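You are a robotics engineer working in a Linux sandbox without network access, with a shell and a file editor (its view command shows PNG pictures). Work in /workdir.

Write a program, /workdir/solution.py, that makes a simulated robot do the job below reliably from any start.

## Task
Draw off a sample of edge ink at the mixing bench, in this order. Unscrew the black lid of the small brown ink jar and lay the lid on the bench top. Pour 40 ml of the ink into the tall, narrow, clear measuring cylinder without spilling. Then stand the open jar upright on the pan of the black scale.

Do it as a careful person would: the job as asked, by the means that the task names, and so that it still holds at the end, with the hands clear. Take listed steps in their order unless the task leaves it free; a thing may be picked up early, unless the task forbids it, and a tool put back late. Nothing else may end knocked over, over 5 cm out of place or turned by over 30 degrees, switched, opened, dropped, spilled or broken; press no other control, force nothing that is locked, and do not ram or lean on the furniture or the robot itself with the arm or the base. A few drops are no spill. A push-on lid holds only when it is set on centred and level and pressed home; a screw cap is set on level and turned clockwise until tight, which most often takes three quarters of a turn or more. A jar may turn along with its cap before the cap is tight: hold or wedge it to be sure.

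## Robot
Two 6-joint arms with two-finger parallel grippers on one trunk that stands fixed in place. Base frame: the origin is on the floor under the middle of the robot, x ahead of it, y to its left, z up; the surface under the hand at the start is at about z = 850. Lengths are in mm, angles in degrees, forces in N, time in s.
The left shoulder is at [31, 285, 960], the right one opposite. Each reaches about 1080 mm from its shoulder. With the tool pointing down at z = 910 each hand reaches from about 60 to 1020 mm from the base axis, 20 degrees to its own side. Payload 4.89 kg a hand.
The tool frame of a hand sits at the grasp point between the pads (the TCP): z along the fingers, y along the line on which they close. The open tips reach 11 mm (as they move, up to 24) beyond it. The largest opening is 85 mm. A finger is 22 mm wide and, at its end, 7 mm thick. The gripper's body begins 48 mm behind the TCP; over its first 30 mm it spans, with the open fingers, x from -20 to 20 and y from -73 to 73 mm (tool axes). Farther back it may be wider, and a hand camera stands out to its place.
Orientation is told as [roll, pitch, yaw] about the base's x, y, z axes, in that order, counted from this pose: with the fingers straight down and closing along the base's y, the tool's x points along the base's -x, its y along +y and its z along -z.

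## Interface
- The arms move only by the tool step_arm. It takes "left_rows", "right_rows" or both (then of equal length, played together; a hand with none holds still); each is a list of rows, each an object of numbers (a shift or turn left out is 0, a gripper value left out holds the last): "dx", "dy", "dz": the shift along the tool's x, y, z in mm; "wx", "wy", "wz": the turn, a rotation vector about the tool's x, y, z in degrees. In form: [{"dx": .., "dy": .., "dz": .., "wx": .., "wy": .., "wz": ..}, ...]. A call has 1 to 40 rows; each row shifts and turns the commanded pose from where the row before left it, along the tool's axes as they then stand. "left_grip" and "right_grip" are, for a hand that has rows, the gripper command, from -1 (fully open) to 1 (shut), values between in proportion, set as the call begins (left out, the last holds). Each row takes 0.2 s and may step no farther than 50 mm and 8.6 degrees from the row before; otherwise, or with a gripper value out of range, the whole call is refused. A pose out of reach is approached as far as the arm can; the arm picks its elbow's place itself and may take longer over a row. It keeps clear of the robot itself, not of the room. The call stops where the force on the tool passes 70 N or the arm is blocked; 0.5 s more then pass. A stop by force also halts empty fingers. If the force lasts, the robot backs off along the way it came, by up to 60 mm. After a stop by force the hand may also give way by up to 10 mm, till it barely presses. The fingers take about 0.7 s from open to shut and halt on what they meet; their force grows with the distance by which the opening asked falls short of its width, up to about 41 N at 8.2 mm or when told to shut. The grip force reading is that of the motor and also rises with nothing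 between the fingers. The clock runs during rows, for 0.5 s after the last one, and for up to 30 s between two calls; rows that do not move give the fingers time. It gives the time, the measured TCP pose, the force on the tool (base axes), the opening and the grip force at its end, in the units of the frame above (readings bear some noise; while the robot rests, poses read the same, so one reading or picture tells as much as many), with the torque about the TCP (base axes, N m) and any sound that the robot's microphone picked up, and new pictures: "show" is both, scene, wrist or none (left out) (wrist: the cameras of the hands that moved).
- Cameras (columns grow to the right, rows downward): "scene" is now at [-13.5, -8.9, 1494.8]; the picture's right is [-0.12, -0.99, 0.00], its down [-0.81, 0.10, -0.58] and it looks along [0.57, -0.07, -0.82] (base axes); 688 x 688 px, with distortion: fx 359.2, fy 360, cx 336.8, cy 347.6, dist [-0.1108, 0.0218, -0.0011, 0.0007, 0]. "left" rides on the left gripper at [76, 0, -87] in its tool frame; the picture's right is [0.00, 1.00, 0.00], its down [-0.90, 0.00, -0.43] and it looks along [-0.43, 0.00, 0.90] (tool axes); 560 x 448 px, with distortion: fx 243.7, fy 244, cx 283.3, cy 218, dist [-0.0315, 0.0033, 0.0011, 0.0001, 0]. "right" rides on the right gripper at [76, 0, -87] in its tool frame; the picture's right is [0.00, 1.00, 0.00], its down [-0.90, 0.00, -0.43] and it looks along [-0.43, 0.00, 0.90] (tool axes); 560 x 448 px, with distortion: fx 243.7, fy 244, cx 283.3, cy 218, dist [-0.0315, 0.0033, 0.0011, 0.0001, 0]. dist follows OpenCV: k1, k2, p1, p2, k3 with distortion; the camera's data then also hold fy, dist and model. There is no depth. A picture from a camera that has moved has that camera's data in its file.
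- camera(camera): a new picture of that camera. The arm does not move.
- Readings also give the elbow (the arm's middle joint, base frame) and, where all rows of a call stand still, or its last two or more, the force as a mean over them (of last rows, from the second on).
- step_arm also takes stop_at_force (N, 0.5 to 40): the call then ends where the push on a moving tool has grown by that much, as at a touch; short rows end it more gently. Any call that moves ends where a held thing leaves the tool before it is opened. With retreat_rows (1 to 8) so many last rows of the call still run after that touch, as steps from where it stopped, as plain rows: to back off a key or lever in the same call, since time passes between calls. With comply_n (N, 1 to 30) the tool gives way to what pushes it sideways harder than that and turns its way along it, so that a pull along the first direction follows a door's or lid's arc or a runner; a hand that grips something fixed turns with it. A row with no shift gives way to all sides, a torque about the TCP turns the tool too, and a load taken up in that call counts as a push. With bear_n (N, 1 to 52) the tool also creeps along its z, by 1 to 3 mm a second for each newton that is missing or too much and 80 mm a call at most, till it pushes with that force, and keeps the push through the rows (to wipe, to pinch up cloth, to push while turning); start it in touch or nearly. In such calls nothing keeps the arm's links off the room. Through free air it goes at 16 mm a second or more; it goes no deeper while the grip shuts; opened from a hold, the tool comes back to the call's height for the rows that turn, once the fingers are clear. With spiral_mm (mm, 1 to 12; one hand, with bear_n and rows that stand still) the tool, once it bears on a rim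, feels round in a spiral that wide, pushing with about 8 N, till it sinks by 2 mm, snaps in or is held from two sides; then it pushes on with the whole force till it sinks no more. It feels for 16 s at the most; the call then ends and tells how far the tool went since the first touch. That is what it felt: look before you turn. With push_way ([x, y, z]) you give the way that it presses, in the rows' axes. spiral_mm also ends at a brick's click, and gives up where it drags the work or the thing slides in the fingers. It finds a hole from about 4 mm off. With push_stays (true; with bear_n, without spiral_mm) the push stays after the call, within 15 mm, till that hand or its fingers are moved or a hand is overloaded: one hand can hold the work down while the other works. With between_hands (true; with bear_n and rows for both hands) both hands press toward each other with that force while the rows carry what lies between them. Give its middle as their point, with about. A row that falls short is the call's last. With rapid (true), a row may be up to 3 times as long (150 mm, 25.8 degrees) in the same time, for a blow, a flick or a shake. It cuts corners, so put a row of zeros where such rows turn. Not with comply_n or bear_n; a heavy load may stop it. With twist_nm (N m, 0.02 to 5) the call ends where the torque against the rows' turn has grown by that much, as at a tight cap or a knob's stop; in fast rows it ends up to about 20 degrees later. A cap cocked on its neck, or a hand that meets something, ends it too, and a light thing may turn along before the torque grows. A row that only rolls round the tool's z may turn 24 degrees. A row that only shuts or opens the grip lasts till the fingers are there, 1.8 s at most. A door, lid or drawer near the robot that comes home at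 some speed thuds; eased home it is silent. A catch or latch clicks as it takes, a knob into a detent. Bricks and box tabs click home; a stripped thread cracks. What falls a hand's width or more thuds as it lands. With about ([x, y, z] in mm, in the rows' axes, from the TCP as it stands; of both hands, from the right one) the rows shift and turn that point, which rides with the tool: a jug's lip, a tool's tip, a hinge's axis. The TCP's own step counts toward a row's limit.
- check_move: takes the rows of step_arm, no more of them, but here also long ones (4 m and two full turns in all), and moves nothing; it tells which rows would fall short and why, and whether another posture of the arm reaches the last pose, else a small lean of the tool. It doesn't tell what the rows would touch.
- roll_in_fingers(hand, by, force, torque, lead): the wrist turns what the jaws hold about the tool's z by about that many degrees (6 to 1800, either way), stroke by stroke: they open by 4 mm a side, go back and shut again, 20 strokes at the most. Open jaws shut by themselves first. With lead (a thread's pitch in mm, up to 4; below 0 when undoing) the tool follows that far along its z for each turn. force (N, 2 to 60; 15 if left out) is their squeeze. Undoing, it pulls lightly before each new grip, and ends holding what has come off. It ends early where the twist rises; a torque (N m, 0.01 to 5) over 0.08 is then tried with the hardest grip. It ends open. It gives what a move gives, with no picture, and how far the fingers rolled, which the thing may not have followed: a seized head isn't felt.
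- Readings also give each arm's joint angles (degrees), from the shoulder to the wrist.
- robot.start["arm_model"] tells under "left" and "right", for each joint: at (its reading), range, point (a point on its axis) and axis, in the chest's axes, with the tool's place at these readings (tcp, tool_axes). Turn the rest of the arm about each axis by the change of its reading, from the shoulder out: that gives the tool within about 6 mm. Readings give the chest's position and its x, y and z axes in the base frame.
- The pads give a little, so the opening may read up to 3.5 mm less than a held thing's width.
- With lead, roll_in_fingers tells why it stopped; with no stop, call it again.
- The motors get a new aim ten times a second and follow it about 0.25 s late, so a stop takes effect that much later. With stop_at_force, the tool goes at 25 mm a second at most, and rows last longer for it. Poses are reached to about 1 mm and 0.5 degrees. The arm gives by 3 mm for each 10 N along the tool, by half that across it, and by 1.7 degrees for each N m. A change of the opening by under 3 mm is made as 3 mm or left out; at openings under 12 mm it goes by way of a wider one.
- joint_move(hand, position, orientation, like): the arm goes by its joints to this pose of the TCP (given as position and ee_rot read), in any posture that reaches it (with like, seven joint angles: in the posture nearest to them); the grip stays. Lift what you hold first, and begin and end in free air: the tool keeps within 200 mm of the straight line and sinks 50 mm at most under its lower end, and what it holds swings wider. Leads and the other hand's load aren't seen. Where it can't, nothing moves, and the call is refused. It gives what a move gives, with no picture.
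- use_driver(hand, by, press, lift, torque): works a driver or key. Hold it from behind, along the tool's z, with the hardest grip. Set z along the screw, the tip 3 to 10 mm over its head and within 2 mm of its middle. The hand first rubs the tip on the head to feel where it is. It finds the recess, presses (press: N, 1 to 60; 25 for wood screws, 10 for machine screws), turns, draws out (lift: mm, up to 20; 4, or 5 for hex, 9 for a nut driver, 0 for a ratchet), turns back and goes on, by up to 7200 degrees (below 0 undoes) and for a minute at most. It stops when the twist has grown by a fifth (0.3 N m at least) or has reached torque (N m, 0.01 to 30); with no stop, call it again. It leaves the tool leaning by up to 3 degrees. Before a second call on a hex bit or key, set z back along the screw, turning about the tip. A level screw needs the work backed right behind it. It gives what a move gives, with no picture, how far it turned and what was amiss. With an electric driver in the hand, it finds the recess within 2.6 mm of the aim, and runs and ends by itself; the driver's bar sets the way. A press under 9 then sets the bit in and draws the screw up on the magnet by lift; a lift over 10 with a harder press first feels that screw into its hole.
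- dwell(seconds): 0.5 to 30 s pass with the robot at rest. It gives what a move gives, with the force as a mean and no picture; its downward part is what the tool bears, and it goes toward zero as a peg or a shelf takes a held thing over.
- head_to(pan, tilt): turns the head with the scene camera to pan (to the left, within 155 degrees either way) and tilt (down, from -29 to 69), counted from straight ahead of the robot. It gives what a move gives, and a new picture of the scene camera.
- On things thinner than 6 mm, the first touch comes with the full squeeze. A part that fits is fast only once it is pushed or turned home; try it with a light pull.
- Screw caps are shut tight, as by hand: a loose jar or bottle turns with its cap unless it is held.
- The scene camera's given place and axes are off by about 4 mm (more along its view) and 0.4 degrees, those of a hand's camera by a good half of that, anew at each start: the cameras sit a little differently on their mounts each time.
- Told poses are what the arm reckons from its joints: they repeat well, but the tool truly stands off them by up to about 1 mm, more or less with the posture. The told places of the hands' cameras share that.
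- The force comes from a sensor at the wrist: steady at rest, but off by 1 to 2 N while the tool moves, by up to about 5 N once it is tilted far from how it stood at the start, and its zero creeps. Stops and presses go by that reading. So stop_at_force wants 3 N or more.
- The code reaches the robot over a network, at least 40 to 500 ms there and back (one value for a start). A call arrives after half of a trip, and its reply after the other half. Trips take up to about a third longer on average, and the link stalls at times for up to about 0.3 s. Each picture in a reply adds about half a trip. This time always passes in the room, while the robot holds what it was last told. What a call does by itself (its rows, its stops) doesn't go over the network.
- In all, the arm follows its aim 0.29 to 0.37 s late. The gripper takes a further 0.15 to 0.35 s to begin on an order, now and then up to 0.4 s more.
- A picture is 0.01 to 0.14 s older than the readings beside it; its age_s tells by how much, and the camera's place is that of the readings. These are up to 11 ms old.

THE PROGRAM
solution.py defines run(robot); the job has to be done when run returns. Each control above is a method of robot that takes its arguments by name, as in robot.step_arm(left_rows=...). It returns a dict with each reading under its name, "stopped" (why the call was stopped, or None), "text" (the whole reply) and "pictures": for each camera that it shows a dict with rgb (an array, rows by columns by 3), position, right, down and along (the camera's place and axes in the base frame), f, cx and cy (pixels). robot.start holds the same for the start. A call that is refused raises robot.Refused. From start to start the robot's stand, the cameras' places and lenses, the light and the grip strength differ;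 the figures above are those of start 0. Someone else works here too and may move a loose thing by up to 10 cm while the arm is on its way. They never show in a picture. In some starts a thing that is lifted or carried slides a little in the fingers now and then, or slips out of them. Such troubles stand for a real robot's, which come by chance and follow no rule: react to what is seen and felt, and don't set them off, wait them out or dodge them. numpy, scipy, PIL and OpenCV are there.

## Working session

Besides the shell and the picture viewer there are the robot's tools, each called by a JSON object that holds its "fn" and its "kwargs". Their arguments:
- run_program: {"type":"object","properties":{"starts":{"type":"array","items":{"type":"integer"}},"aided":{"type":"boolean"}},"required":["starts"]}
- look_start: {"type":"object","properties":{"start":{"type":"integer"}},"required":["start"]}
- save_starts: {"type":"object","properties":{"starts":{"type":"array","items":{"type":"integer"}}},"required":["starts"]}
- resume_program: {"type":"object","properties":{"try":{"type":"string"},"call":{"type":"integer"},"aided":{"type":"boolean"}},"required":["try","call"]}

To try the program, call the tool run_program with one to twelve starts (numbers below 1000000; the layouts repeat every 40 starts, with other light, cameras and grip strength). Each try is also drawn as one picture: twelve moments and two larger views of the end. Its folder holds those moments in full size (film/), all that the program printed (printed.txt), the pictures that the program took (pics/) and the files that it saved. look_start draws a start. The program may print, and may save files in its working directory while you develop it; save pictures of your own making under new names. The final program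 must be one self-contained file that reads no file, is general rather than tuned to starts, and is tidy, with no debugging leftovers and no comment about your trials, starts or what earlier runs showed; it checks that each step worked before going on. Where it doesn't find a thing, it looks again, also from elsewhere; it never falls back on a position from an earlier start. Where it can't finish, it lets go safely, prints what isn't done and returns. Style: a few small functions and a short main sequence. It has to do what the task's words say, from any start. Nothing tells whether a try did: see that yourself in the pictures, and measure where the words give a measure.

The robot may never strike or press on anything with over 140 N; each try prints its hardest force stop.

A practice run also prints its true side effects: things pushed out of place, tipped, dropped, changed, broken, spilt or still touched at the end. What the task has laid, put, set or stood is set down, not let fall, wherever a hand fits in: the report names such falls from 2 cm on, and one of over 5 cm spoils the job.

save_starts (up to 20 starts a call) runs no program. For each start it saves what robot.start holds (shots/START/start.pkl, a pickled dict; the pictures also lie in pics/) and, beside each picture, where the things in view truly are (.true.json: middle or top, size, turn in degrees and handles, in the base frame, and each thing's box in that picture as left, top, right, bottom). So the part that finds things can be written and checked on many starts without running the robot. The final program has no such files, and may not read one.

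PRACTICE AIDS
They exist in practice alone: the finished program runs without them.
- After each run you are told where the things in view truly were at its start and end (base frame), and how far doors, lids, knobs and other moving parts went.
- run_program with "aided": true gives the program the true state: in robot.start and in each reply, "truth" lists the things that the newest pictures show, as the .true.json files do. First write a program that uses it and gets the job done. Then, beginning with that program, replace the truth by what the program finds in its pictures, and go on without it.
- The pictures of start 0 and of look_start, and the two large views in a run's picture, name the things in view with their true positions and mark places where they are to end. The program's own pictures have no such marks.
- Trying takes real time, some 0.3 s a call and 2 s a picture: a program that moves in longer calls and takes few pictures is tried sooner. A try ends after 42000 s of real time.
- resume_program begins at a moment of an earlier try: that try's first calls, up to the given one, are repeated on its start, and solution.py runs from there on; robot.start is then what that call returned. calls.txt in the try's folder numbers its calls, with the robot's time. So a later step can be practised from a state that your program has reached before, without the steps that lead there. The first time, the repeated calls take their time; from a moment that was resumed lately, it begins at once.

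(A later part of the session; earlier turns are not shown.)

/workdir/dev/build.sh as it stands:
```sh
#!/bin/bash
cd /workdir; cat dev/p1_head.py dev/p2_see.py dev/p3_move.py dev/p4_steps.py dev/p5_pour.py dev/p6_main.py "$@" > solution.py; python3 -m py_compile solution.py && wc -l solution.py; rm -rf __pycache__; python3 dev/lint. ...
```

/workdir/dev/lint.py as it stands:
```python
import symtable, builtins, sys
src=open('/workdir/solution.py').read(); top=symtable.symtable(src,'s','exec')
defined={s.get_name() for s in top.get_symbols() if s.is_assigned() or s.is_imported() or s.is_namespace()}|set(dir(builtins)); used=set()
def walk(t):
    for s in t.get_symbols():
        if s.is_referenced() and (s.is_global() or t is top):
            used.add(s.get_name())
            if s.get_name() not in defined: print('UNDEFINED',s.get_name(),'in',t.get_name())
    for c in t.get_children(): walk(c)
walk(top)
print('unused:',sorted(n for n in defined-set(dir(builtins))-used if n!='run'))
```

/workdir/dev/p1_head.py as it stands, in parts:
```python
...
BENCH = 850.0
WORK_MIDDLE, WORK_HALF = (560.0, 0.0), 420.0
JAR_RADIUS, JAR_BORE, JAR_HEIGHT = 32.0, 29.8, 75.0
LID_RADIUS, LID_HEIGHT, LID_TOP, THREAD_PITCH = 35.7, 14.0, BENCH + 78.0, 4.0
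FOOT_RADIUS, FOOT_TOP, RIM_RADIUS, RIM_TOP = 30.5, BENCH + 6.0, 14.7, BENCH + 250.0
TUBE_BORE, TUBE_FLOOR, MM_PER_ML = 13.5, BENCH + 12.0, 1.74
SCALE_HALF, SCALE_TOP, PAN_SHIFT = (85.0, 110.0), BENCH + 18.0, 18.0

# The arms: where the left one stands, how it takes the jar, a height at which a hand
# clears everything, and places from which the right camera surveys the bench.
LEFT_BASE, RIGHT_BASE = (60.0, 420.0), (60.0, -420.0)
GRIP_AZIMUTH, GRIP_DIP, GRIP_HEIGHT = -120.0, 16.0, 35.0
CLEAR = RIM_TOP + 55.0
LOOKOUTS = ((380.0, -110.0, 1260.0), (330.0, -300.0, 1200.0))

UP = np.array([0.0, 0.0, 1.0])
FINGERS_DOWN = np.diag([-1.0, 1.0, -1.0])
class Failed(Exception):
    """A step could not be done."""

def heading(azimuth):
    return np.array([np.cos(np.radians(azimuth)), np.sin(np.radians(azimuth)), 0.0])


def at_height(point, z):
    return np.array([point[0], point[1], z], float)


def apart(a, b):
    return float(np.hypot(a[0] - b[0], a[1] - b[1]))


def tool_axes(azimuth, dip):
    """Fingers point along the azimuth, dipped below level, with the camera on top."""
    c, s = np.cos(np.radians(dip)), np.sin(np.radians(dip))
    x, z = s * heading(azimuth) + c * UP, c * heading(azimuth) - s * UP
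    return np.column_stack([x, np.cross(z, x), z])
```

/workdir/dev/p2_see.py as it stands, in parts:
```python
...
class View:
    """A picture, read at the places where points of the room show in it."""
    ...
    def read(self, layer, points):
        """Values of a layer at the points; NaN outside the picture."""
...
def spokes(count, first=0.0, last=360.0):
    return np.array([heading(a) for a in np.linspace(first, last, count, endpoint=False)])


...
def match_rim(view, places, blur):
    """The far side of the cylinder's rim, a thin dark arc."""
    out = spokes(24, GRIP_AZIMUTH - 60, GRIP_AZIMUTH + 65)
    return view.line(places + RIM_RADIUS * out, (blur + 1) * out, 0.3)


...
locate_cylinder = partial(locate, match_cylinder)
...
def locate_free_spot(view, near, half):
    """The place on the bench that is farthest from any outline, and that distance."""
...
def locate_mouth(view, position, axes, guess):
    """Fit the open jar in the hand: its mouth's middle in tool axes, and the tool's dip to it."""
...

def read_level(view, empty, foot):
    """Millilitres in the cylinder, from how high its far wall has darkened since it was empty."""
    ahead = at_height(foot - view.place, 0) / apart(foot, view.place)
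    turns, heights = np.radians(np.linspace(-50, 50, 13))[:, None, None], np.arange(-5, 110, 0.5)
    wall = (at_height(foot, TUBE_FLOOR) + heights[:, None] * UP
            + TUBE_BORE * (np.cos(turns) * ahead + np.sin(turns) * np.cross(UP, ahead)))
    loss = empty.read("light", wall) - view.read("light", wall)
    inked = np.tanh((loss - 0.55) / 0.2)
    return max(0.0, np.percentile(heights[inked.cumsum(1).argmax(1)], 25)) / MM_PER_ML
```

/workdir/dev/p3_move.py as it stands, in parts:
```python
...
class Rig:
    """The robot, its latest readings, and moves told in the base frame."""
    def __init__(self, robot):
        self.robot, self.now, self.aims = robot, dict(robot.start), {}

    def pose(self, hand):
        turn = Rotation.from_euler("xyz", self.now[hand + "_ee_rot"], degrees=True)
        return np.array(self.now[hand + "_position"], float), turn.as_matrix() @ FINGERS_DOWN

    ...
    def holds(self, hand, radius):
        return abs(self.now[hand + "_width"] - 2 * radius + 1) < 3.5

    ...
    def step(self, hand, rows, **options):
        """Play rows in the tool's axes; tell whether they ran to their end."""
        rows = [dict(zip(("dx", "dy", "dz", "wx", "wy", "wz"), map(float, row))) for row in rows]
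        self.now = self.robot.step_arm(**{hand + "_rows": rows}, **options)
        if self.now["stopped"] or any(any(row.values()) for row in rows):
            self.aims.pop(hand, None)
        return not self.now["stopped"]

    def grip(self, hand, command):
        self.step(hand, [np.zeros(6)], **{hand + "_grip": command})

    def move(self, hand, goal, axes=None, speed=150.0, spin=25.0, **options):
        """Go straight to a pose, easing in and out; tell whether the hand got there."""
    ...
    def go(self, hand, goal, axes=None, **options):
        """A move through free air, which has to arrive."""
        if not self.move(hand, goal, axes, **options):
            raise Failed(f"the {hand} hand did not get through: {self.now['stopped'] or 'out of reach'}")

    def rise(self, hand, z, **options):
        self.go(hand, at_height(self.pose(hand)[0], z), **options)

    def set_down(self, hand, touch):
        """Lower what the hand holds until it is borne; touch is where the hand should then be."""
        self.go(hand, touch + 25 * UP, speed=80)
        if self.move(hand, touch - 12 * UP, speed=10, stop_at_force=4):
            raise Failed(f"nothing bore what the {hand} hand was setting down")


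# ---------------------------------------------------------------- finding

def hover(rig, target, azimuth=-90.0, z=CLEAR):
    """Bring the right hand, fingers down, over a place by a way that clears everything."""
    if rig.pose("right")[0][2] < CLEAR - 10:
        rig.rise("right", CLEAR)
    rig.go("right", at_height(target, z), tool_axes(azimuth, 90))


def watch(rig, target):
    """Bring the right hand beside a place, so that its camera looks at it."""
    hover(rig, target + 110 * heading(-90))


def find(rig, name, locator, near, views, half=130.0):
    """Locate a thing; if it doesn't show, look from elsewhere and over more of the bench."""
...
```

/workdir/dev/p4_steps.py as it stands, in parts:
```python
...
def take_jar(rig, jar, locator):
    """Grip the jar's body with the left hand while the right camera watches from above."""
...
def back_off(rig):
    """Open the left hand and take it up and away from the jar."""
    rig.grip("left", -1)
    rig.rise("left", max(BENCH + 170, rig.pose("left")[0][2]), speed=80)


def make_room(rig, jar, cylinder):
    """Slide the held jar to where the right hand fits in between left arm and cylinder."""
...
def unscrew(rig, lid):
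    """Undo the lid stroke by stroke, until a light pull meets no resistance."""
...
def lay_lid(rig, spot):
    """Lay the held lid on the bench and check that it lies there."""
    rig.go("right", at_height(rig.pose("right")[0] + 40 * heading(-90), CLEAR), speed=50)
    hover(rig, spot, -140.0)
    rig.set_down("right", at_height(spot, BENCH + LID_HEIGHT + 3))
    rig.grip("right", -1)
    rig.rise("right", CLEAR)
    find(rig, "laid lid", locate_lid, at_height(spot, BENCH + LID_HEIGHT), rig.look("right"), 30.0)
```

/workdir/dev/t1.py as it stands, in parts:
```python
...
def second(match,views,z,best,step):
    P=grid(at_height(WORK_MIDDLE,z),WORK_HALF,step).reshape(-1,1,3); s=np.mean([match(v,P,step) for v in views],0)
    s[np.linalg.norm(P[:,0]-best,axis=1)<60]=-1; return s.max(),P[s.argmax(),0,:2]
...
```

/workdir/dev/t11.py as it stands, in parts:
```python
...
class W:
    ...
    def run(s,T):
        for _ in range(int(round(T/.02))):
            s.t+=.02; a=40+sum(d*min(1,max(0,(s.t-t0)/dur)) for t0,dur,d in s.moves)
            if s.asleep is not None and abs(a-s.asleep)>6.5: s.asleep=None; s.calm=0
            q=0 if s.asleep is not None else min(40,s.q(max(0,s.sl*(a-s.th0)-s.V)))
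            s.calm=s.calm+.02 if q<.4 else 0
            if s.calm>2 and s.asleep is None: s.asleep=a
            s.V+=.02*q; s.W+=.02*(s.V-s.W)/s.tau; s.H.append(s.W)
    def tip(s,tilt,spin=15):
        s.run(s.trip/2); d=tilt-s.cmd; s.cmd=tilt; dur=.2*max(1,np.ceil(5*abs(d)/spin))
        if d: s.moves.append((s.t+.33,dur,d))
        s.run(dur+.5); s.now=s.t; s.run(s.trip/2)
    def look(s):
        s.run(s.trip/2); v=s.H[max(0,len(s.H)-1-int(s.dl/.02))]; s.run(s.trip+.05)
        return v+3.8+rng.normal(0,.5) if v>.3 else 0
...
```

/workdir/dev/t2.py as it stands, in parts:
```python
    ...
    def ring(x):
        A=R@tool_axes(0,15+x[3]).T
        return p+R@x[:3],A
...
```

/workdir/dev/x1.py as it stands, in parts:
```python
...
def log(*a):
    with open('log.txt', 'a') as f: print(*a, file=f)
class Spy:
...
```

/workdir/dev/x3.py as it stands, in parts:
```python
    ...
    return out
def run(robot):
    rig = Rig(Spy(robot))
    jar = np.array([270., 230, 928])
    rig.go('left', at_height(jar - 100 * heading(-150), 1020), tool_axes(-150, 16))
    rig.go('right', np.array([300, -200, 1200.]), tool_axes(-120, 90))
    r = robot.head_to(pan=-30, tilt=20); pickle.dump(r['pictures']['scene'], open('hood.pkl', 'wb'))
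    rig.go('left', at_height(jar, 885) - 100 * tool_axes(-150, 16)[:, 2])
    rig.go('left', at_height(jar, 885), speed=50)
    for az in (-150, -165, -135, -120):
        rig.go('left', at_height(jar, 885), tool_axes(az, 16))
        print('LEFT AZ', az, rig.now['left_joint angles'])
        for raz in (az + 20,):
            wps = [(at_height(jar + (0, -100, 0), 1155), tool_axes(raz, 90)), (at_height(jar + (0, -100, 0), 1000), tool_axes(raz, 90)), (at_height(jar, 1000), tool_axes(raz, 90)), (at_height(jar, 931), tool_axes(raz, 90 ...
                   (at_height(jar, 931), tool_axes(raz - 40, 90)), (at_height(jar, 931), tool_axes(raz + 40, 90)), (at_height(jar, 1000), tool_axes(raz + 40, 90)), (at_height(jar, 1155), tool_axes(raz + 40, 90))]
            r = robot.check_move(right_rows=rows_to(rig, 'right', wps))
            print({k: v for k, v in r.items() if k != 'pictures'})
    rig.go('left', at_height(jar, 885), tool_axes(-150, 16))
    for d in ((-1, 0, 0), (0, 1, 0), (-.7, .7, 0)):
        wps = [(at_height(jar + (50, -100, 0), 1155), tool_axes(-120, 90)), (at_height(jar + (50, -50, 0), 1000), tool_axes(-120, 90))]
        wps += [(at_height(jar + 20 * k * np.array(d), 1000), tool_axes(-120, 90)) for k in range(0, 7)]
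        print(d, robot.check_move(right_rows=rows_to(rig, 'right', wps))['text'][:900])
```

```bash
cd /workdir; sed -i '/^def ctl/,$d' dev/t11.py; cat >> dev/t11.py <<'E'
def ctl(w,hor,T,lo,hi,frac,a0,a1,mix,bl):
    amount=rate=0; tm=0; period=1; tilt=40; passes=0
    def upd():
        nonlocal amount,rate,tm,period
        a=max(amount,w.look()-3.8); period=w.now-tm; tm=w.now; rate=mix*rate+(1-mix)*(a-amount)/period; amount=a
    while not amount:
        tilt+=7.5; w.tip(tilt); upd()
        if not amount: w.tip(tilt); upd()
    while amount<37.5 and passes<4:
        passes+=1
        while tilt<100:
            want=np.clip((40-amount-hor*rate)/T,lo,hi); tilt+=period*want/3.1
            w.tip(tilt); upd(); r=bl*want+(1-bl)*rate
            left=(40-amount)/max(r,.1)-(a0+a1*period)
            if left<frac*period: w.run(max(0,left)); break
        w.tip(tilt-15,25); upd(); w.tip(tilt-15); upd()
    w.run(3); return w.V,passes,w.t
for P in [(3,6,1.2,4,.7,.5,.6,0,0),(3,6,1.2,4,.7,.5,.6,0,.5),(3,6,1.2,4,.7,.5,.6,.5,0),(4,6,1.2,3,.7,.5,.6,0,.5),(4,6,1.2,3,.9,.7,.6,0,.5),(4,6,1.2,3,.9,.7,.6,.3,.5),(4,6,1.,3,.9,.7,.6,0,.5),(4,6,1.5,3,.9,.7,.6,0,.5),(4,6,1.2,3,.5,.7,.6,0,.5)]:
    rng=np.random.default_rng(0); R=np.array([ctl(W(),*P) for _ in range(300)])
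    print(P,np.round(np.percentile(R[:,0],[0,5,50,95,100]),1),'topups',round((R[:,1]>1).mean(),2),'t',round(R[:,2].mean(),1))
E
time python3 dev/t11.py
```

```text
(3, 6, 1.2, 4, 0.7, 0.5, 0.6, 0, 0) [36.9 37.8 39.8 42.  44.8] topups 0.16 t 32.2
(3, 6, 1.2, 4, 0.7, 0.5, 0.6, 0, 0.5) [37.3 38.6 40.  41.6 42.9] topups 0.04 t 32.5
(3, 6, 1.2, 4, 0.7, 0.5, 0.6, 0.5, 0) [37.  38.  40.1 42.5 44.9] topups 0.24 t 32.9
(4, 6, 1.2, 3, 0.7, 0.5, 0.6, 0, 0.5) [37.6 38.5 40.2 41.6 42.6] topups 0.01 t 34.2
(4, 6, 1.2, 3, 0.9, 0.7, 0.6, 0, 0.5) [37.3 38.1 39.6 41.2 42. ] topups 0.05 t 34.0
(4, 6, 1.2, 3, 0.9, 0.7, 0.6, 0.3, 0.5) [37.4 37.9 39.5 41.1 41.8] topups 0.02 t 34.1
(4, 6, 1.0, 3, 0.9, 0.7, 0.6, 0, 0.5) [37.2 38.1 39.7 41.1 41.7] topups 0.04 t 34.9
(4, 6, 1.5, 3, 0.9, 0.7, 0.6, 0, 0.5) [37.3 38.2 39.5 41.  42.5] topups 0.08 t 32.1
(4, 6, 1.2, 3, 0.5, 0.7, 0.6, 0, 0.5) [37.5 38.4 40.  41.5 42.9] topups 0.01 t 33.9
real	0m15.389s
user	0m15.316s
sys	0m0.039s
```

```bash
cd /workdir; cp -r dev /tmp/dev_013; python3 - <<'E'
import re
def sub(f,a,b):
    s=open(f).read(); assert s.count(a)==1,(f,a,s.count(a)); open(f,'w').write(s.replace(a,b))
sub('dev/p1_head.py','''UP = np.array''','''# The pour: its amount, a tilt at which no ink runs yet, what each further degree gives,
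# and by how much the level stands too high while the surface is stirred up.
SAMPLE_ML, DRY_TILT, ML_PER_DEGREE, SWELL_ML = 40.0, 40.0, 3.1, 3.8

UP = np.array''')
sub('dev/p1_head.py','''def heading(''','''class Slipped(Failed):
    """A held thing has left the fingers."""


def heading(''')
s=open('dev/p2_see.py').read()
s=s[:s.index('\n\ndef read_level')]+'''
def read_level(view, empty, foot):
    """Millilitres in the cylinder, by the front and back edges of the ink's surface; 0 if none shows."""
    facing = azimuth_of(foot - view.place)
    volumes = np.arange(0, 65, 0.25)
    arcs = np.vstack([spokes(15, facing + side - 56, facing + side + 64) for side in (0, 180)])
    edges = at_height(foot, TUBE_FLOOR) + MM_PER_ML * volumes[:, None, None] * UP + TUBE_BORE * arcs
    below, above = (empty.read("light", edges + gap * UP) - view.read("light", edges + gap * UP)
                    for gap in (-1.5, 1.5))
    scores = np.nan_to_num(np.tanh((below - above) / 0.5)).mean(1)
    return volumes[scores.argmax()] if scores.max() > 0.4 else 0.0
'''
open('dev/p2_see.py','w').write(s)
sub('dev/p1_head.py','''def at_height(''','''def azimuth_of(way):
    return np.degrees(np.arctan2(way[1], way[0]))


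def at_height(''')
sub('dev/p2_see.py','''    """The far side of the cylinder's rim, a thin dark arc."""
    out = spokes(24, GRIP_AZIMUTH - 60, GRIP_AZIMUTH + 65)''','''    """The cylinder's rim, a thin dark ring."""
    out = spokes(48)''')
sub('dev/p3_move.py','''        self.robot, self.now, self.aims = robot, dict(robot.start), {}
''','''        self.robot, self.now = robot, dict(robot.start)
        self.aims = {}   # per hand, the pose that it was last sent to
        self.rests = {}  # per hand, a pose in which its load would stand on the bench
''')
sub('dev/p3_move.py','''        return not self.now["stopped"]
''','''        if "left the tool" in (self.now["stopped"] or ""):
            raise Slipped(f"the {hand} hand lost what it held")
        return not self.now["stopped"]
''')
sub('dev/p3_move.py','''        self.go(hand, touch + 25 * UP, speed=80)
        if self.move(hand, touch - 12 * UP, speed=10, stop_at_force=4):
            raise Failed(f"nothing bore what the {hand} hand was setting down")
''','''        self.go(hand, touch + 25 * UP, speed=80)
        self.move(hand, touch - 12 * UP, speed=10, stop_at_force=4)
        if not self.now["stopped"]:
            raise Failed(f"nothing bore what the {hand} hand was setting down")
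        self.rests.pop(hand, None)
        self.grip(hand, -1)
''')
sub('dev/p4_steps.py','''    rig.go("right", at_height(rig.pose("right")[0] + 40 * heading(-90), CLEAR), speed=50)
    hover(rig, spot, -140.0)
    rig.set_down("right", at_height(spot, BENCH + LID_HEIGHT + 3))
    rig.grip("right", -1)
''','''    touch = at_height(spot, BENCH + LID_HEIGHT + 3)
    rig.rests["right"] = touch, tool_axes(-140, 90)
    rig.go("right", at_height(rig.pose("right")[0] + 40 * heading(-90), CLEAR), speed=50)
    hover(rig, spot, -140.0)
    rig.set_down("right", touch)
''')
E
cat > dev/p5_pour.py <<'E'


def sight_jar(rig, held):
    """See how the open jar now sits in the left hand; give that and the view."""
    if not rig.holds("left", JAR_RADIUS):
        raise Slipped("the jar is no longer in the hand")
    for _ in range(2):
        view = rig.look("left")[0]
        seen, score = locate_mouth(view, *rig.pose("left"), held)
        if score > 0.6:
            return seen, view
    raise Failed("the jar's open mouth does not show in the hand")


def lift_jar(rig, jar):
    """Lift the open jar clear; tell how it sits in the hand."""
    position, axes = rig.rests["left"] = rig.pose("left")
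    held = sight_jar(rig, np.r_[axes.T @ (at_height(jar, BENCH + JAR_HEIGHT) - position), GRIP_DIP])[0]
    rig.rise("left", CLEAR, speed=40)
    return sight_jar(rig, held)[0]


# ---------------------------------------------------------------- pouring

class Gauge:
    """The right camera's watch on the cylinder: the millilitres in it, and their rise per second."""

    def __init__(self, rig, foot, empty):
        self.rig, self.foot, self.empty = rig, foot, empty
        self.amount, self.rate, self.period, self.time = 0.0, 0.0, 1.0, rig.now["time_s"]

    def update(self):
        amount = max(self.amount, read_level(self.rig.look("right")[0], self.empty, self.foot) - SWELL_ML)
        self.period, self.time = self.rig.now["time_s"] - self.time, self.rig.now["time_s"]
        self.rate, self.amount = (amount - self.amount) / self.period, amount


def meet_at_cylinder(rig, foot):
    """Bring the jar behind the cylinder and the right camera low beside it; give the gauge."""
    sideways = tool_axes(127, 18)[:, [1, 0, 2]] * (-1, 1, 1)
    for _ in range(3):
        watch(rig, foot + 40 * heading(-90))
        foot = find(rig, "cylinder", locate_cylinder, foot, rig.look("right"))
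        rig.go("right", at_height(foot + (45, -120, 0), CLEAR), sideways, right_grip=0.9)
        rig.go("right", at_height(foot + (45, -80, 0), BENCH + 180), speed=80)
        rig.go("left", at_height(foot - 90 * heading(GRIP_AZIMUTH), CLEAR), speed=50)
        view = rig.look("right")[0]
        seen, score = locate_cylinder([view], foot, 12.0)
        if score > 0.4:
            return Gauge(rig, seen, view)
    raise Failed("the cylinder could not be kept in view")


def tip(rig, held, rim, tilt, ahead=8.0, spin=15.0):
    """Tilt the jar with its wall clear of the rim and its lip ahead of the rim's middle.

    The ink clings to the wall for about that distance before it falls.
    """
    axes = tool_axes(GRIP_AZIMUTH, held[3] + tilt)
    lip = held[:3] + JAR_RADIUS * tool_axes(0, held[3])[0]
    slope = np.radians(max(tilt, 25))
    above = max(14, (7 + 23 * np.cos(slope)) / np.sin(slope))
    rig.go("left", rim + ahead * heading(GRIP_AZIMUTH) + above * UP - axes @ lip, axes, speed=40, spin=spin)


def aim_at_rim(rig, held, foot):
    """Tilt the jar short of the cylinder, so that one picture shows both its mouth and the rim."""
    rim = at_height(foot, RIM_TOP)
    held = sight_jar(rig, held)[0]
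    for short in (30, 42):
        tip(rig, held, rim, DRY_TILT, -short)
        held, view = sight_jar(rig, held)
        seen, score = locate(match_rim, [view], rim, 15.0, 1.5)
        if score > 0.3:
            return held, seen
    raise Failed("the cylinder's rim was not found")


def pour(rig, held, rim, gauge):
    """Tilt until the ink runs, ease it down to a trickle, and tip back just short of the mark."""
    def hold_at(tilt, pictures=1, **options):
        for _ in range(pictures):
            tip(rig, held, rim, tilt, **options)
            gauge.update()

    tilt = DRY_TILT + 5
    hold_at(tilt)
    while not gauge.amount and tilt < 80:
        tilt += 7.5
        hold_at(tilt, 2)
    while 0 < gauge.amount < SAMPLE_ML - 2.5 and tilt < 100:
        while tilt < 100:
            flow = np.clip((SAMPLE_ML - gauge.amount - 4 * gauge.rate) / 6, 1.3, 3.0)
            tilt += flow * gauge.period / ML_PER_DEGREE
            hold_at(tilt)
            if gauge.amount + (flow + gauge.rate) / 2 * (0.4 + gauge.period) >= SAMPLE_ML:
                break
        hold_at(tilt - 15, 2, spin=25)
    tip(rig, held, rim, 25, 0, spin=20)
    tip(rig, held, rim, 0, -30, spin=20)
    if abs(gauge.amount - SAMPLE_ML) > 5:
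        raise Failed(f"the cylinder holds {gauge.amount:.0f} ml")


def draw_sample(rig, jar, cylinder):
    """Carry the open jar over and pour, taking it anew if it slips out on the way."""
    for _ in range(3):
        try:
            held = lift_jar(rig, jar)
            gauge = meet_at_cylinder(rig, cylinder)
            held, rim = aim_at_rim(rig, held, gauge.foot)
        except Slipped:
            below = at_height(rig.pose("left")[0], BENCH + JAR_HEIGHT)
            back_off(rig)
            jar = take_jar(rig, below, locate_open_jar)
        else:
            pour(rig, held, rim, gauge)
            return held
    raise Failed("the jar kept slipping out of the fingers")
E
cat > dev/p6_main.py <<'E'


# ---------------------------------------------------------------- the scale

def stand_on_scale(rig, held, pan):
    """Stand the jar on the middle of the pan, take the hand away and check that it stands there."""
    rig.rise("left", CLEAR)
    hover(rig, LOOKOUTS[1], 180.0, LOOKOUTS[1][2])
    seen = find(rig, "scale", locate_pan, pan, rig.look("scene"))
    pan = (pan + seen) / 2 if apart(pan, seen) < 35 else seen
    azimuth = azimuth_of(pan[:2] - LEFT_BASE) - np.degrees(np.arccos(WRIST_OFFSET / apart(pan, LEFT_BASE))) + 2
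    rig.go("left", at_height(pan + (-60, 130, 0), RIM_TOP), tool_axes(azimuth, GRIP_DIP), speed=80)
    rig.go("left", pan + 120 * UP, speed=80)
    held = sight_jar(rig, held)[0]
    axes = tool_axes(azimuth, max(held[3], GRIP_DIP - 1))
    mouth = pan + JAR_HEIGHT * UP
    touch = mouth - axes @ held[:3]
    rig.go("left", touch + 40 * UP, axes, speed=80)
    rig.set_down("left", touch)
    back_off(rig)
    rig.go("left", pan + (-50, 150, 150))
    if apart(find(rig, "jar", locate_open_jar, mouth, rig.look("scene"), 40.0), pan) > 45:
        raise Failed("the jar does not stand on the pan")


# ---------------------------------------------------------------- the job

def survey(rig):
    """Where jar, cylinder and pan are, and a free spot for the lid."""
    views = {name: View(picture) for name, picture in rig.now["pictures"].items()}
    jar = find(rig, "jar", locate_lid, at_height(WORK_MIDDLE, LID_TOP), views.values(), WORK_HALF)
    cylinder = find(rig, "cylinder", locate_cylinder, at_height(WORK_MIDDLE, FOOT_TOP), views.values(), WORK_HALF)
    pan = find(rig, "scale", locate_pan, at_height(cylinder + (400, -150, 0), SCALE_TOP), views.values(), 200.0)
    spot = locate_free_spot(views["scene"], cylinder + (20, -240, 0), 70)[0]
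    return jar, cylinder, pan, spot


def let_go(rig, hand):
    """Stand what the hand still carries on the bench, open the hand and raise it."""
    if hand in rig.rests and rig.now[hand + "_width"] > JAR_RADIUS:
        touch, axes = rig.rests[hand]
        rig.rise(hand, CLEAR + 20, speed=50)
        rig.go(hand, at_height(touch, CLEAR + 20), axes, speed=80)
        rig.set_down(hand, touch)
    rig.grip(hand, -1)
    rig.rise(hand, CLEAR, speed=80)


def run(robot):
    rig = Rig(robot)
    to_do = ["lid off and on the bench", "40 ml in the cylinder", "jar on the scale"]
    try:
        jar, cylinder, pan, spot = survey(rig)
        jar = take_jar(rig, jar, locate_lid)
        watch(rig, cylinder)
        cylinder = find(rig, "cylinder", locate_cylinder, cylinder, rig.look("right"))
        jar = make_room(rig, jar, cylinder)
        unscrew(rig, jar)
        lay_lid(rig, spot)
        to_do.pop(0)
        held = draw_sample(rig, jar, cylinder)
        to_do.pop(0)
        stand_on_scale(rig, held, pan)
    except (Failed, robot.Refused) as trouble:
        print(f"Not done: {'; '.join(to_do)} ({trouble}).")
        for hand in ("right", "left"):
            try:
                let_go(rig, hand)
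            except (Failed, robot.Refused) as trouble:
                print(f"The {hand} hand stays where it is ({trouble}).")
E
python3 - <<'E'
def sub(f,a,b):
    s=open(f).read(); assert s.count(a)==1,(f,a,s.count(a)); open(f,'w').write(s.replace(a,b))
sub('/workdir/dev/p1_head.py','''# The arms: where the left one stands, how it takes the jar, a height at which a hand
# clears everything, and places from which the right camera surveys the bench.
LEFT_BASE, RIGHT_BASE = (60.0, 420.0), (60.0, -420.0)''','''# The arms: where they stand, how far the tool lies beside an arm's plane with its wrist
# at right angles, how the jar is taken, a height at which a hand clears everything, and
# places from which the right camera surveys the bench.
LEFT_BASE, RIGHT_BASE, WRIST_OFFSET = (60.0, 420.0), (60.0, -420.0), 366.0''')
s=open('/workdir/dev/x1.py').read()
s=s[:s.index('def run(robot)')]+'''_read_level = read_level
def read_level(*a):
    v = _read_level(*a); log('  LEVEL', v); return v
_locate = locate
def locate(match, *a):
    r = _locate(match, *a)
    if match is match_rim: log('  rim', r[0], round(r[1], 2))
    return r
_run = run
def run(robot):
    spy = Spy(robot); _run(spy)
    for c in ('left', 'right', 'scene'): spy.camera(camera=c)
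'''
open('/workdir/dev/x1.py','w').write(s)
open('/workdir/dev/x2.py','w').write('''def pour(rig, held, rim, gauge):
    tip(rig, held, rim, DRY_TILT); rig.look('left', 'right')
    tip(rig, held, rim, 25, 0, spin=20)
    tip(rig, held, rim, 0, -30, spin=20)
''')
E
dev/build.sh dev/x1.py dev/x2.py
```

```text
684 solution.py
unused: []
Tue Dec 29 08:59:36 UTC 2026Traceback (most recent call last):
  File "<stdin>", line 10, in <module>
ValueError: substring not found
```

```bash
cd /workdir; cat >> dev/x1.py <<'E'
_read_level = read_level
def read_level(*a):
    v = _read_level(*a); log('  LEVEL', v); return v
_locate = locate
def locate(match, *a):
    r = _locate(match, *a)
    if match is match_rim: log('  rim', r[0], round(r[1], 2))
    return r
_run = run
def run(robot):
    spy = Spy(robot); _run(spy)
    for c in ('left', 'right', 'scene'): spy.camera(camera=c)
E
cat > dev/x2.py <<'E'
def pour(rig, held, rim, gauge):
    tip(rig, held, rim, DRY_TILT); rig.look('left', 'right')
    tip(rig, held, rim, 25, 0, spin=20)
    tip(rig, held, rim, 0, -30, spin=20)
E
dev/build.sh dev/x1.py dev/x2.py; grep -n "WRIST_OFFSET" solution.py; tail -32 dev/x1.py | head -20
```

```text
629 solution.py
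unused: []
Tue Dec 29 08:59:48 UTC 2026
26:LEFT_BASE, RIGHT_BASE, WRIST_OFFSET = (60.0, 420.0), (60.0, -420.0), 366.0
527:    azimuth = azimuth_of(pan[:2] - LEFT_BASE) - np.degrees(np.arccos(WRIST_OFFSET / apart(pan, LEFT_BASE))) + 2
    def __getattr__(s, k):
        def call(**a):
            r = getattr(s.r, k)(**a); s.n += 1
            if k == 'camera': pickle.dump((s.last, r), open(f'c{s.n:03d}_{a["camera"]}.pkl', 'wb'))
            elif k in ('step_arm', 'dwell'):
                s.last = {q: v for q, v in r.items() if q != 'pictures'}
                h = 'right' if 'right_rows' in a else 'left'
                snd = [l for l in r['text'].split('\n') if 'sound' in l]
                log('#', s.n, r['time_s'], k[0], h[0], r[h + '_position'], r[h + '_ee_rot'], 'F', r[h + '_wrist_force'], 'w', r[h + '_width'], (r['stopped'] or '')[:80], snd or '')
            return r
        return call
    last = None
_find = find
def find(rig, name, locator, near, views, half=130.0):
    def loc(*a):
        p, s = locator(*a); log('  locate', name, p, round(s, 2)); return p, s
    return _find(rig, name, loc, near, views, half)
_locate_mouth = locate_mouth
def locate_mouth(*a):
    r = _locate_mouth(*a); log('  held', r[0], round(r[1], 2)); return r
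```

{"fn": "run_program", "kwargs": {"starts": [13,14,15,16,17,18,19,20,21,22,23,24]}}

```text
start 13: the program ran to its end; ended at 172 s after 83 calls; force stops 0; side effects: none; picture: runs/014_start13/film.png
truly, at the start (base frame, mm): edge ink jar middle [270.0, 230.0, 887.0], turned -90.0 degrees; measuring cylinder middle [330.0, 30.0, 975.0], turned 90.0 degrees; mixing scale pan top [740.0, -118.0, 868.0], turned -180.0 degrees; edge ink jar lid middle [270.0, 230.0, 921.0], turned -90.0 degrees; cement can middle [500.0, -100.0, 915.0], turned -90.0 degrees; latex beaker middle [450.0, 130.0, 915.0], turned -90.0 degrees
truly, at the end (base frame, mm): edge ink jar middle [730.0, -122.0, 905.0], turned -72.0 degrees; measuring cylinder middle [330.0, 30.0, 975.0], turned 90.0 degrees; mixing scale pan top [740.0, -118.0, 868.0], turned -180.0 degrees; mixing scale tare button middle [685.0, -14.0, 869.0], slid to -0.0 (shut 0.0, open 2.0); mixing scale middle [740.0, -100.0, 859.0], turned -180.0 degrees; cement can middle [500.0, -100.0, 915.0], turned -90.0 degrees; latex beaker middle [450.0, 130.0, 915.0], turned -90.0 degrees; mixing cup middle [400.0, -350.0, 895.0], turned -90.0 degrees; edge ink jar lid middle [415.0, -222.0, 857.0], turned 171.0 degrees; stirring stick middle [270.0, -500.0, 854.0], turned 98.0 degrees
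truly, parts that move: mixing scale tare button slides from 0 (shut) to 2 (open) mm: -0 at the start, -0 to -0 on the way, -0 at the end

start 14: the program ran to its end; ended at 146 s after 79 calls; force stops 0; side effects: none; picture: runs/014_start14/film.png
truly, at the start (base frame, mm): edge ink jar middle [270.0, 180.0, 887.0], turned -90.0 degrees; measuring cylinder middle [330.0, -20.0, 975.0], turned 90.0 degrees; mixing scale pan top [740.0, -168.0, 868.0], turned 180.0 degrees; edge ink jar lid middle [270.0, 180.0, 921.0], turned -90.0 degrees; cement can middle [500.0, -150.0, 915.0], turned -90.0 degrees
truly, at the end (base frame, mm): edge ink jar middle [747.0, -164.0, 905.0], turned -76.0 degrees; measuring cylinder middle [330.0, -20.0, 975.0], turned 90.0 degrees; mixing scale pan top [740.0, -168.0, 868.0], turned 180.0 degrees; mixing scale tare button middle [685.0, -64.0, 869.0], slid to -0.0 (shut 0.0, open 2.0); mixing scale middle [740.0, -150.0, 859.0], turned 180.0 degrees; cement can middle [500.0, -150.0, 915.0], turned -90.0 degrees; latex beaker middle [450.0, 80.0, 915.0], turned -90.0 degrees; mixing cup middle [400.0, -400.0, 895.0], turned -90.0 degrees; edge ink jar lid middle [422.0, -267.0, 857.0], turned 170.0 degrees; stirring stick middle [270.0, -550.0, 854.0], turned 98.0 degrees
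truly, parts that move: mixing scale tare button slides from 0 (shut) to 2 (open) mm: -0 at the start, -0 to -0 on the way, -0 at the end

start 15: the program ran to its end; ended at 187 s after 81 calls; force stops 0; side effects: none; picture: runs/014_start15/film.png
truly, at the start (base frame, mm): edge ink jar middle [320.0, 180.0, 887.0], turned -90.0 degrees; measuring cylinder middle [380.0, -20.0, 975.0], turned 90.0 degrees; mixing scale pan top [790.0, -168.0, 868.0], turned -180.0 degrees; edge ink jar lid middle [320.0, 180.0, 921.0], turned -90.0 degrees; cement can middle [550.0, -150.0, 915.0], turned -90.0 degrees
truly, at the end (base frame, mm): edge ink jar middle [781.0, -162.0, 905.0], turned -73.0 degrees; measuring cylinder middle [380.0, -20.0, 975.0], turned 90.0 degrees; mixing scale pan top [790.0, -168.0, 868.0], turned -180.0 degrees; mixing scale tare button middle [735.0, -64.0, 869.0], slid to -0.0 (shut 0.0, open 2.0); mixing scale middle [790.0, -150.0, 859.0], turned -180.0 degrees; cement can middle [550.0, -150.0, 915.0], turned -90.0 degrees; latex beaker middle [500.0, 80.0, 915.0], turned -90.0 degrees; mixing cup middle [450.0, -400.0, 895.0], turned -90.0 degrees; edge ink jar lid middle [463.0, -257.0, 857.0], turned 171.0 degrees; stirring stick middle [320.0, -550.0, 854.0], turned 98.0 degrees
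truly, parts that move: mixing scale tare button slides from 0 (shut) to 2 (open) mm: -0 at the start, -0 to -0 on the way, -0 at the end

start 16: the program ran to its end; ended at 159 s after 79 calls; force stops 0; side effects: none; picture: runs/014_start16/film.png
truly, at the start (base frame, mm): edge ink jar middle [270.0, 230.0, 887.0], turned -90.0 degrees; measuring cylinder middle [330.0, 30.0, 975.0], turned 90.0 degrees; mixing scale pan top [740.0, -118.0, 868.0], turned 180.0 degrees; edge ink jar lid middle [270.0, 230.0, 921.0], turned -90.0 degrees
truly, at the end (base frame, mm): edge ink jar middle [727.0, -109.0, 905.0], turned -75.0 degrees; measuring cylinder middle [330.0, 30.0, 975.0], turned 90.0 degrees; mixing scale tare button middle [685.0, -14.0, 869.0], slid to -0.0 (shut 0.0, open 2.0); mixing scale middle [740.0, -100.0, 859.0], turned -180.0 degrees; cement can middle [500.0, -100.0, 915.0], turned -90.0 degrees; latex beaker middle [450.0, 130.0, 915.0], turned -90.0 degrees; mixing cup middle [400.0, -350.0, 895.0], turned -90.0 degrees; edge ink jar lid middle [422.0, -206.0, 857.0], turned 169.0 degrees; stirring stick middle [270.0, -500.0, 854.0], turned 98.0 degrees
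truly, parts that move: mixing scale tare button slides from 0 (shut) to 2 (open) mm: -0 at the start, -0 to -0 on the way, -0 at the end

start 17: the program ran to its end; ended at 182 s after 81 calls; force stops 0; side effects: none; picture: runs/014_start17/film.png
truly, at the start (base frame, mm): edge ink jar middle [270.0, 180.0, 887.0], turned -90.0 degrees; measuring cylinder middle [330.0, -20.0, 975.0], turned 90.0 degrees; mixing scale pan top [740.0, -168.0, 868.0], turned 180.0 degrees; cement can middle [500.0, -150.0, 915.0], turned -90.0 degrees; latex beaker middle [450.0, 80.0, 915.0], turned -90.0 degrees
truly, at the end (base frame, mm): edge ink jar middle [738.0, -173.0, 905.0], turned -79.0 degrees; measuring cylinder middle [330.0, -20.0, 975.0], turned 90.0 degrees; mixing scale pan top [740.0, -168.0, 868.0], turned 180.0 degrees; mixing scale tare button middle [685.0, -64.0, 869.0], slid to -0.0 (shut 0.0, open 2.0); mixing scale middle [740.0, -150.0, 859.0], turned 180.0 degrees; cement can middle [500.0, -150.0, 915.0], turned -90.0 degrees; latex beaker middle [450.0, 80.0, 915.0], turned -90.0 degrees; mixing cup middle [400.0, -400.0, 895.0], turned -90.0 degrees; edge ink jar lid middle [420.0, -264.0, 857.0], turned 170.0 degrees; stirring stick middle [270.0, -550.0, 854.0], turned 98.0 degrees
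truly, parts that move: mixing scale tare button slides from 0 (shut) to 2 (open) mm: -0 at the start, -0 to -0 on the way, -0 at the end

start 18: the program ran to its end; ended at 179 s after 82 calls; force stops 0; side effects: none; picture: runs/014_start18/film.png
truly, at the start (base frame, mm): edge ink jar middle [320.0, 180.0, 887.0], turned -90.0 degrees; measuring cylinder middle [380.0, -20.0, 975.0], turned 90.0 degrees; mixing scale pan top [790.0, -168.0, 868.0], turned 180.0 degrees; edge ink jar lid middle [320.0, 180.0, 921.0], turned -90.0 degrees; cement can middle [550.0, -150.0, 915.0], turned -90.0 degrees; latex beaker middle [500.0, 80.0, 915.0], turned -90.0 degrees
truly, at the end (base frame, mm): edge ink jar middle [785.0, -161.0, 905.0], turned -73.0 degrees; measuring cylinder middle [380.0, -20.0, 975.0], turned 90.0 degrees; mixing scale pan top [790.0, -168.0, 868.0], turned 180.0 degrees; mixing scale tare button middle [735.0, -64.0, 869.0], slid to -0.0 (shut 0.0, open 2.0); mixing scale middle [790.0, -150.0, 859.0], turned 180.0 degrees; cement can middle [550.0, -150.0, 915.0], turned -90.0 degrees; latex beaker middle [500.0, 80.0, 915.0], turned -90.0 degrees; mixing cup middle [450.0, -400.0, 895.0], turned -90.0 degrees; edge ink jar lid middle [469.0, -264.0, 857.0], turned 169.0 degrees; stirring stick middle [320.0, -550.0, 854.0], turned 98.0 degrees
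truly, parts that move: mixing scale tare button slides from 0 (shut) to 2 (open) mm: -0 at the start, -0 to -0 on the way, -0 at the end

start 19: the program ran to its end; ended at 157 s after 81 calls; force stops 0; side effects: none; picture: runs/014_start19/film.png
truly, at the start (base frame, mm): edge ink jar middle [270.0, 230.0, 887.0], turned -90.0 degrees; measuring cylinder middle [330.0, 30.0, 975.0], turned 90.0 degrees; mixing scale pan top [740.0, -118.0, 868.0], turned 180.0 degrees; cement can middle [500.0, -100.0, 915.0], turned -90.0 degrees; latex beaker middle [450.0, 130.0, 915.0], turned -90.0 degrees
truly, at the end (base frame, mm): edge ink jar middle [727.0, -117.0, 905.0], turned -71.0 degrees; measuring cylinder middle [330.0, 30.0, 975.0], turned 90.0 degrees; mixing scale pan top [740.0, -118.0, 868.0], turned -180.0 degrees; mixing scale tare button middle [685.0, -14.0, 869.0], slid to -0.0 (shut 0.0, open 2.0); mixing scale middle [740.0, -100.0, 859.0], turned -180.0 degrees; cement can middle [500.0, -100.0, 915.0], turned -90.0 degrees; latex beaker middle [450.0, 130.0, 915.0], turned -90.0 degrees; mixing cup middle [400.0, -350.0, 895.0], turned -90.0 degrees; edge ink jar lid middle [417.0, -207.0, 857.0], turned 169.0 degrees; stirring stick middle [270.0, -500.0, 854.0], turned 98.0 degrees
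truly, parts that move: mixing scale tare button slides from 0 (shut) to 2 (open) mm: -0 at the start, -0 to -0 on the way, -0 at the end

start 20: the program ran to its end; ended at 155 s after 83 calls; force stops 0; side effects: none; picture: runs/014_start20/film.png
truly, at the start (base frame, mm): edge ink jar middle [270.0, 180.0, 887.0], turned -90.0 degrees; measuring cylinder middle [330.0, -20.0, 975.0], turned 90.0 degrees; mixing scale pan top [740.0, -168.0, 868.0], turned -180.0 degrees; edge ink jar lid middle [270.0, 180.0, 921.0], turned -90.0 degrees
truly, at the end (base frame, mm): edge ink jar middle [737.0, -160.0, 905.0], turned -78.0 degrees; measuring cylinder middle [330.0, -20.0, 975.0], turned 90.0 degrees; mixing scale pan top [740.0, -168.0, 868.0], turned -180.0 degrees; mixing scale tare button middle [685.0, -64.0, 869.0], slid to -0.0 (shut 0.0, open 2.0); mixing scale middle [740.0, -150.0, 859.0], turned -180.0 degrees; cement can middle [500.0, -150.0, 915.0], turned -90.0 degrees; latex beaker middle [450.0, 80.0, 915.0], turned -90.0 degrees; mixing cup middle [400.0, -400.0, 895.0], turned -90.0 degrees; edge ink jar lid middle [424.0, -246.0, 857.0], turned 169.0 degrees; stirring stick middle [270.0, -550.0, 854.0], turned 98.0 degrees
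truly, parts that move: mixing scale tare button slides from 0 (shut) to 2 (open) mm: -0 at the start, -0 to -0 on the way, -0 at the end

start 21: the program ran to its end; ended at 167 s after 79 calls; force stops 0; side effects: none; picture: runs/014_start21/film.png
truly, at the start (base frame, mm): edge ink jar middle [270.0, 230.0, 887.0], turned -90.0 degrees; measuring cylinder middle [330.0, 30.0, 975.0], turned 90.0 degrees; mixing scale pan top [740.0, -118.0, 868.0], turned -180.0 degrees; cement can middle [500.0, -100.0, 915.0], turned -90.0 degrees; latex beaker middle [450.0, 130.0, 915.0], turned -90.0 degrees
truly, at the end (base frame, mm): edge ink jar middle [740.0, -113.0, 905.0], turned -75.0 degrees; measuring cylinder middle [330.0, 30.0, 975.0], turned 90.0 degrees; mixing scale pan top [740.0, -118.0, 868.0], turned -180.0 degrees; mixing scale tare button middle [685.0, -14.0, 869.0], slid to -0.0 (shut 0.0, open 2.0); mixing scale middle [740.0, -100.0, 859.0], turned -180.0 degrees; cement can middle [500.0, -100.0, 915.0], turned -90.0 degrees; latex beaker middle [450.0, 130.0, 915.0], turned -90.0 degrees; mixing cup middle [400.0, -350.0, 895.0], turned -90.0 degrees; edge ink jar lid middle [417.0, -210.0, 857.0], turned 170.0 degrees; stirring stick middle [270.0, -500.0, 854.0], turned 98.0 degrees
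truly, parts that move: mixing scale tare button slides from 0 (shut) to 2 (open) mm: -0 at the start, -0 to -0 on the way, -0 at the end

start 22: the program ran to its end; ended at 180 s after 81 calls; force stops 0; side effects: none; picture: runs/014_start22/film.png
truly, at the start (base frame, mm): edge ink jar middle [270.0, 180.0, 887.0], turned -90.0 degrees; measuring cylinder middle [330.0, -20.0, 975.0], turned 90.0 degrees; mixing scale pan top [740.0, -168.0, 868.0], turned 180.0 degrees; edge ink jar lid middle [270.0, 180.0, 921.0], turned -90.0 degrees
truly, at the end (base frame, mm): edge ink jar middle [729.0, -169.0, 905.0], turned -76.0 degrees; measuring cylinder middle [330.0, -20.0, 975.0], turned 90.0 degrees; mixing scale pan top [740.0, -168.0, 868.0], turned -180.0 degrees; mixing scale tare button middle [685.0, -64.0, 869.0], slid to -0.0 (shut 0.0, open 2.0); mixing scale middle [740.0, -150.0, 859.0], turned -180.0 degrees; cement can middle [500.0, -150.0, 915.0], turned -90.0 degrees; latex beaker middle [450.0, 80.0, 915.0], turned -90.0 degrees; mixing cup middle [400.0, -400.0, 895.0], turned -90.0 degrees; edge ink jar lid middle [415.0, -267.0, 857.0], turned 169.0 degrees; stirring stick middle [270.0, -550.0, 854.0], turned 98.0 degrees
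truly, parts that move: mixing scale tare button slides from 0 (shut) to 2 (open) mm: -0 at the start, -0 to -0 on the way, -0 at the end

start 23: the program ran to its end; ended at 162 s after 79 calls; force stops 0; side effects: none; picture: runs/014_start23/film.png
truly, at the start (base frame, mm): edge ink jar middle [270.0, 180.0, 887.0], turned -90.0 degrees; measuring cylinder middle [330.0, -20.0, 975.0], turned 90.0 degrees; mixing scale pan top [740.0, -168.0, 868.0], turned 180.0 degrees; cement can middle [500.0, -150.0, 915.0], turned -90.0 degrees; edge ink jar lid middle [270.0, 180.0, 921.0], turned -90.0 degrees
truly, at the end (base frame, mm): edge ink jar middle [735.0, -165.0, 905.0], turned -75.0 degrees; measuring cylinder middle [330.0, -20.0, 975.0], turned 90.0 degrees; mixing scale pan top [740.0, -168.0, 868.0], turned -180.0 degrees; mixing scale tare button middle [685.0, -64.0, 869.0], slid to -0.0 (shut 0.0, open 2.0); mixing scale middle [740.0, -150.0, 859.0], turned -180.0 degrees; cement can middle [500.0, -150.0, 915.0], turned -90.0 degrees; latex beaker middle [450.0, 80.0, 915.0], turned -90.0 degrees; mixing cup middle [400.0, -400.0, 895.0], turned -90.0 degrees; edge ink jar lid middle [416.0, -263.0, 857.0], turned 171.0 degrees; stirring stick middle [270.0, -550.0, 854.0], turned 98.0 degrees
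truly, parts that move: mixing scale tare button slides from 0 (shut) to 2 (open) mm: -0 at the start, -0 to -0 on the way, -0 at the end

start 24: the program ran to its end; ended at 157 s after 78 calls; force stops 0; side effects: none; picture: runs/014_start24/film.png
truly, at the start (base frame, mm): edge ink jar middle [270.0, 180.0, 887.0], turned -90.0 degrees; measuring cylinder middle [330.0, -20.0, 975.0], turned 90.0 degrees; mixing scale pan top [740.0, -168.0, 868.0], turned -180.0 degrees; edge ink jar lid middle [270.0, 180.0, 921.0], turned -90.0 degrees; cement can middle [500.0, -150.0, 915.0], turned -90.0 degrees
truly, at the end (base frame, mm): edge ink jar middle [270.0, 176.0, 887.0], turned -90.0 degrees; measuring cylinder middle [330.0, -20.0, 975.0], turned 90.0 degrees; mixing scale pan top [740.0, -168.0, 868.0], turned -180.0 degrees; cement can middle [500.0, -150.0, 915.0], turned -90.0 degrees; latex beaker middle [450.0, 80.0, 915.0], turned -90.0 degrees; edge ink jar lid middle [420.0, -256.0, 857.0], turned 170.0 degrees; mixing cup middle [400.0, -400.0, 895.0], turned -90.0 degrees; mixing scale tare button middle [685.0, -64.0, 869.0], slid to -0.0 (shut 0.0, open 2.0)
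truly, parts that move: mixing scale tare button slides from 0 (shut) to 2 (open) mm: -0 at the start, -0 to -0 on the way, -0 at the end
Not done: 40 ml in the cylinder; jar on the scale (the cylinder's rim was not found).
```

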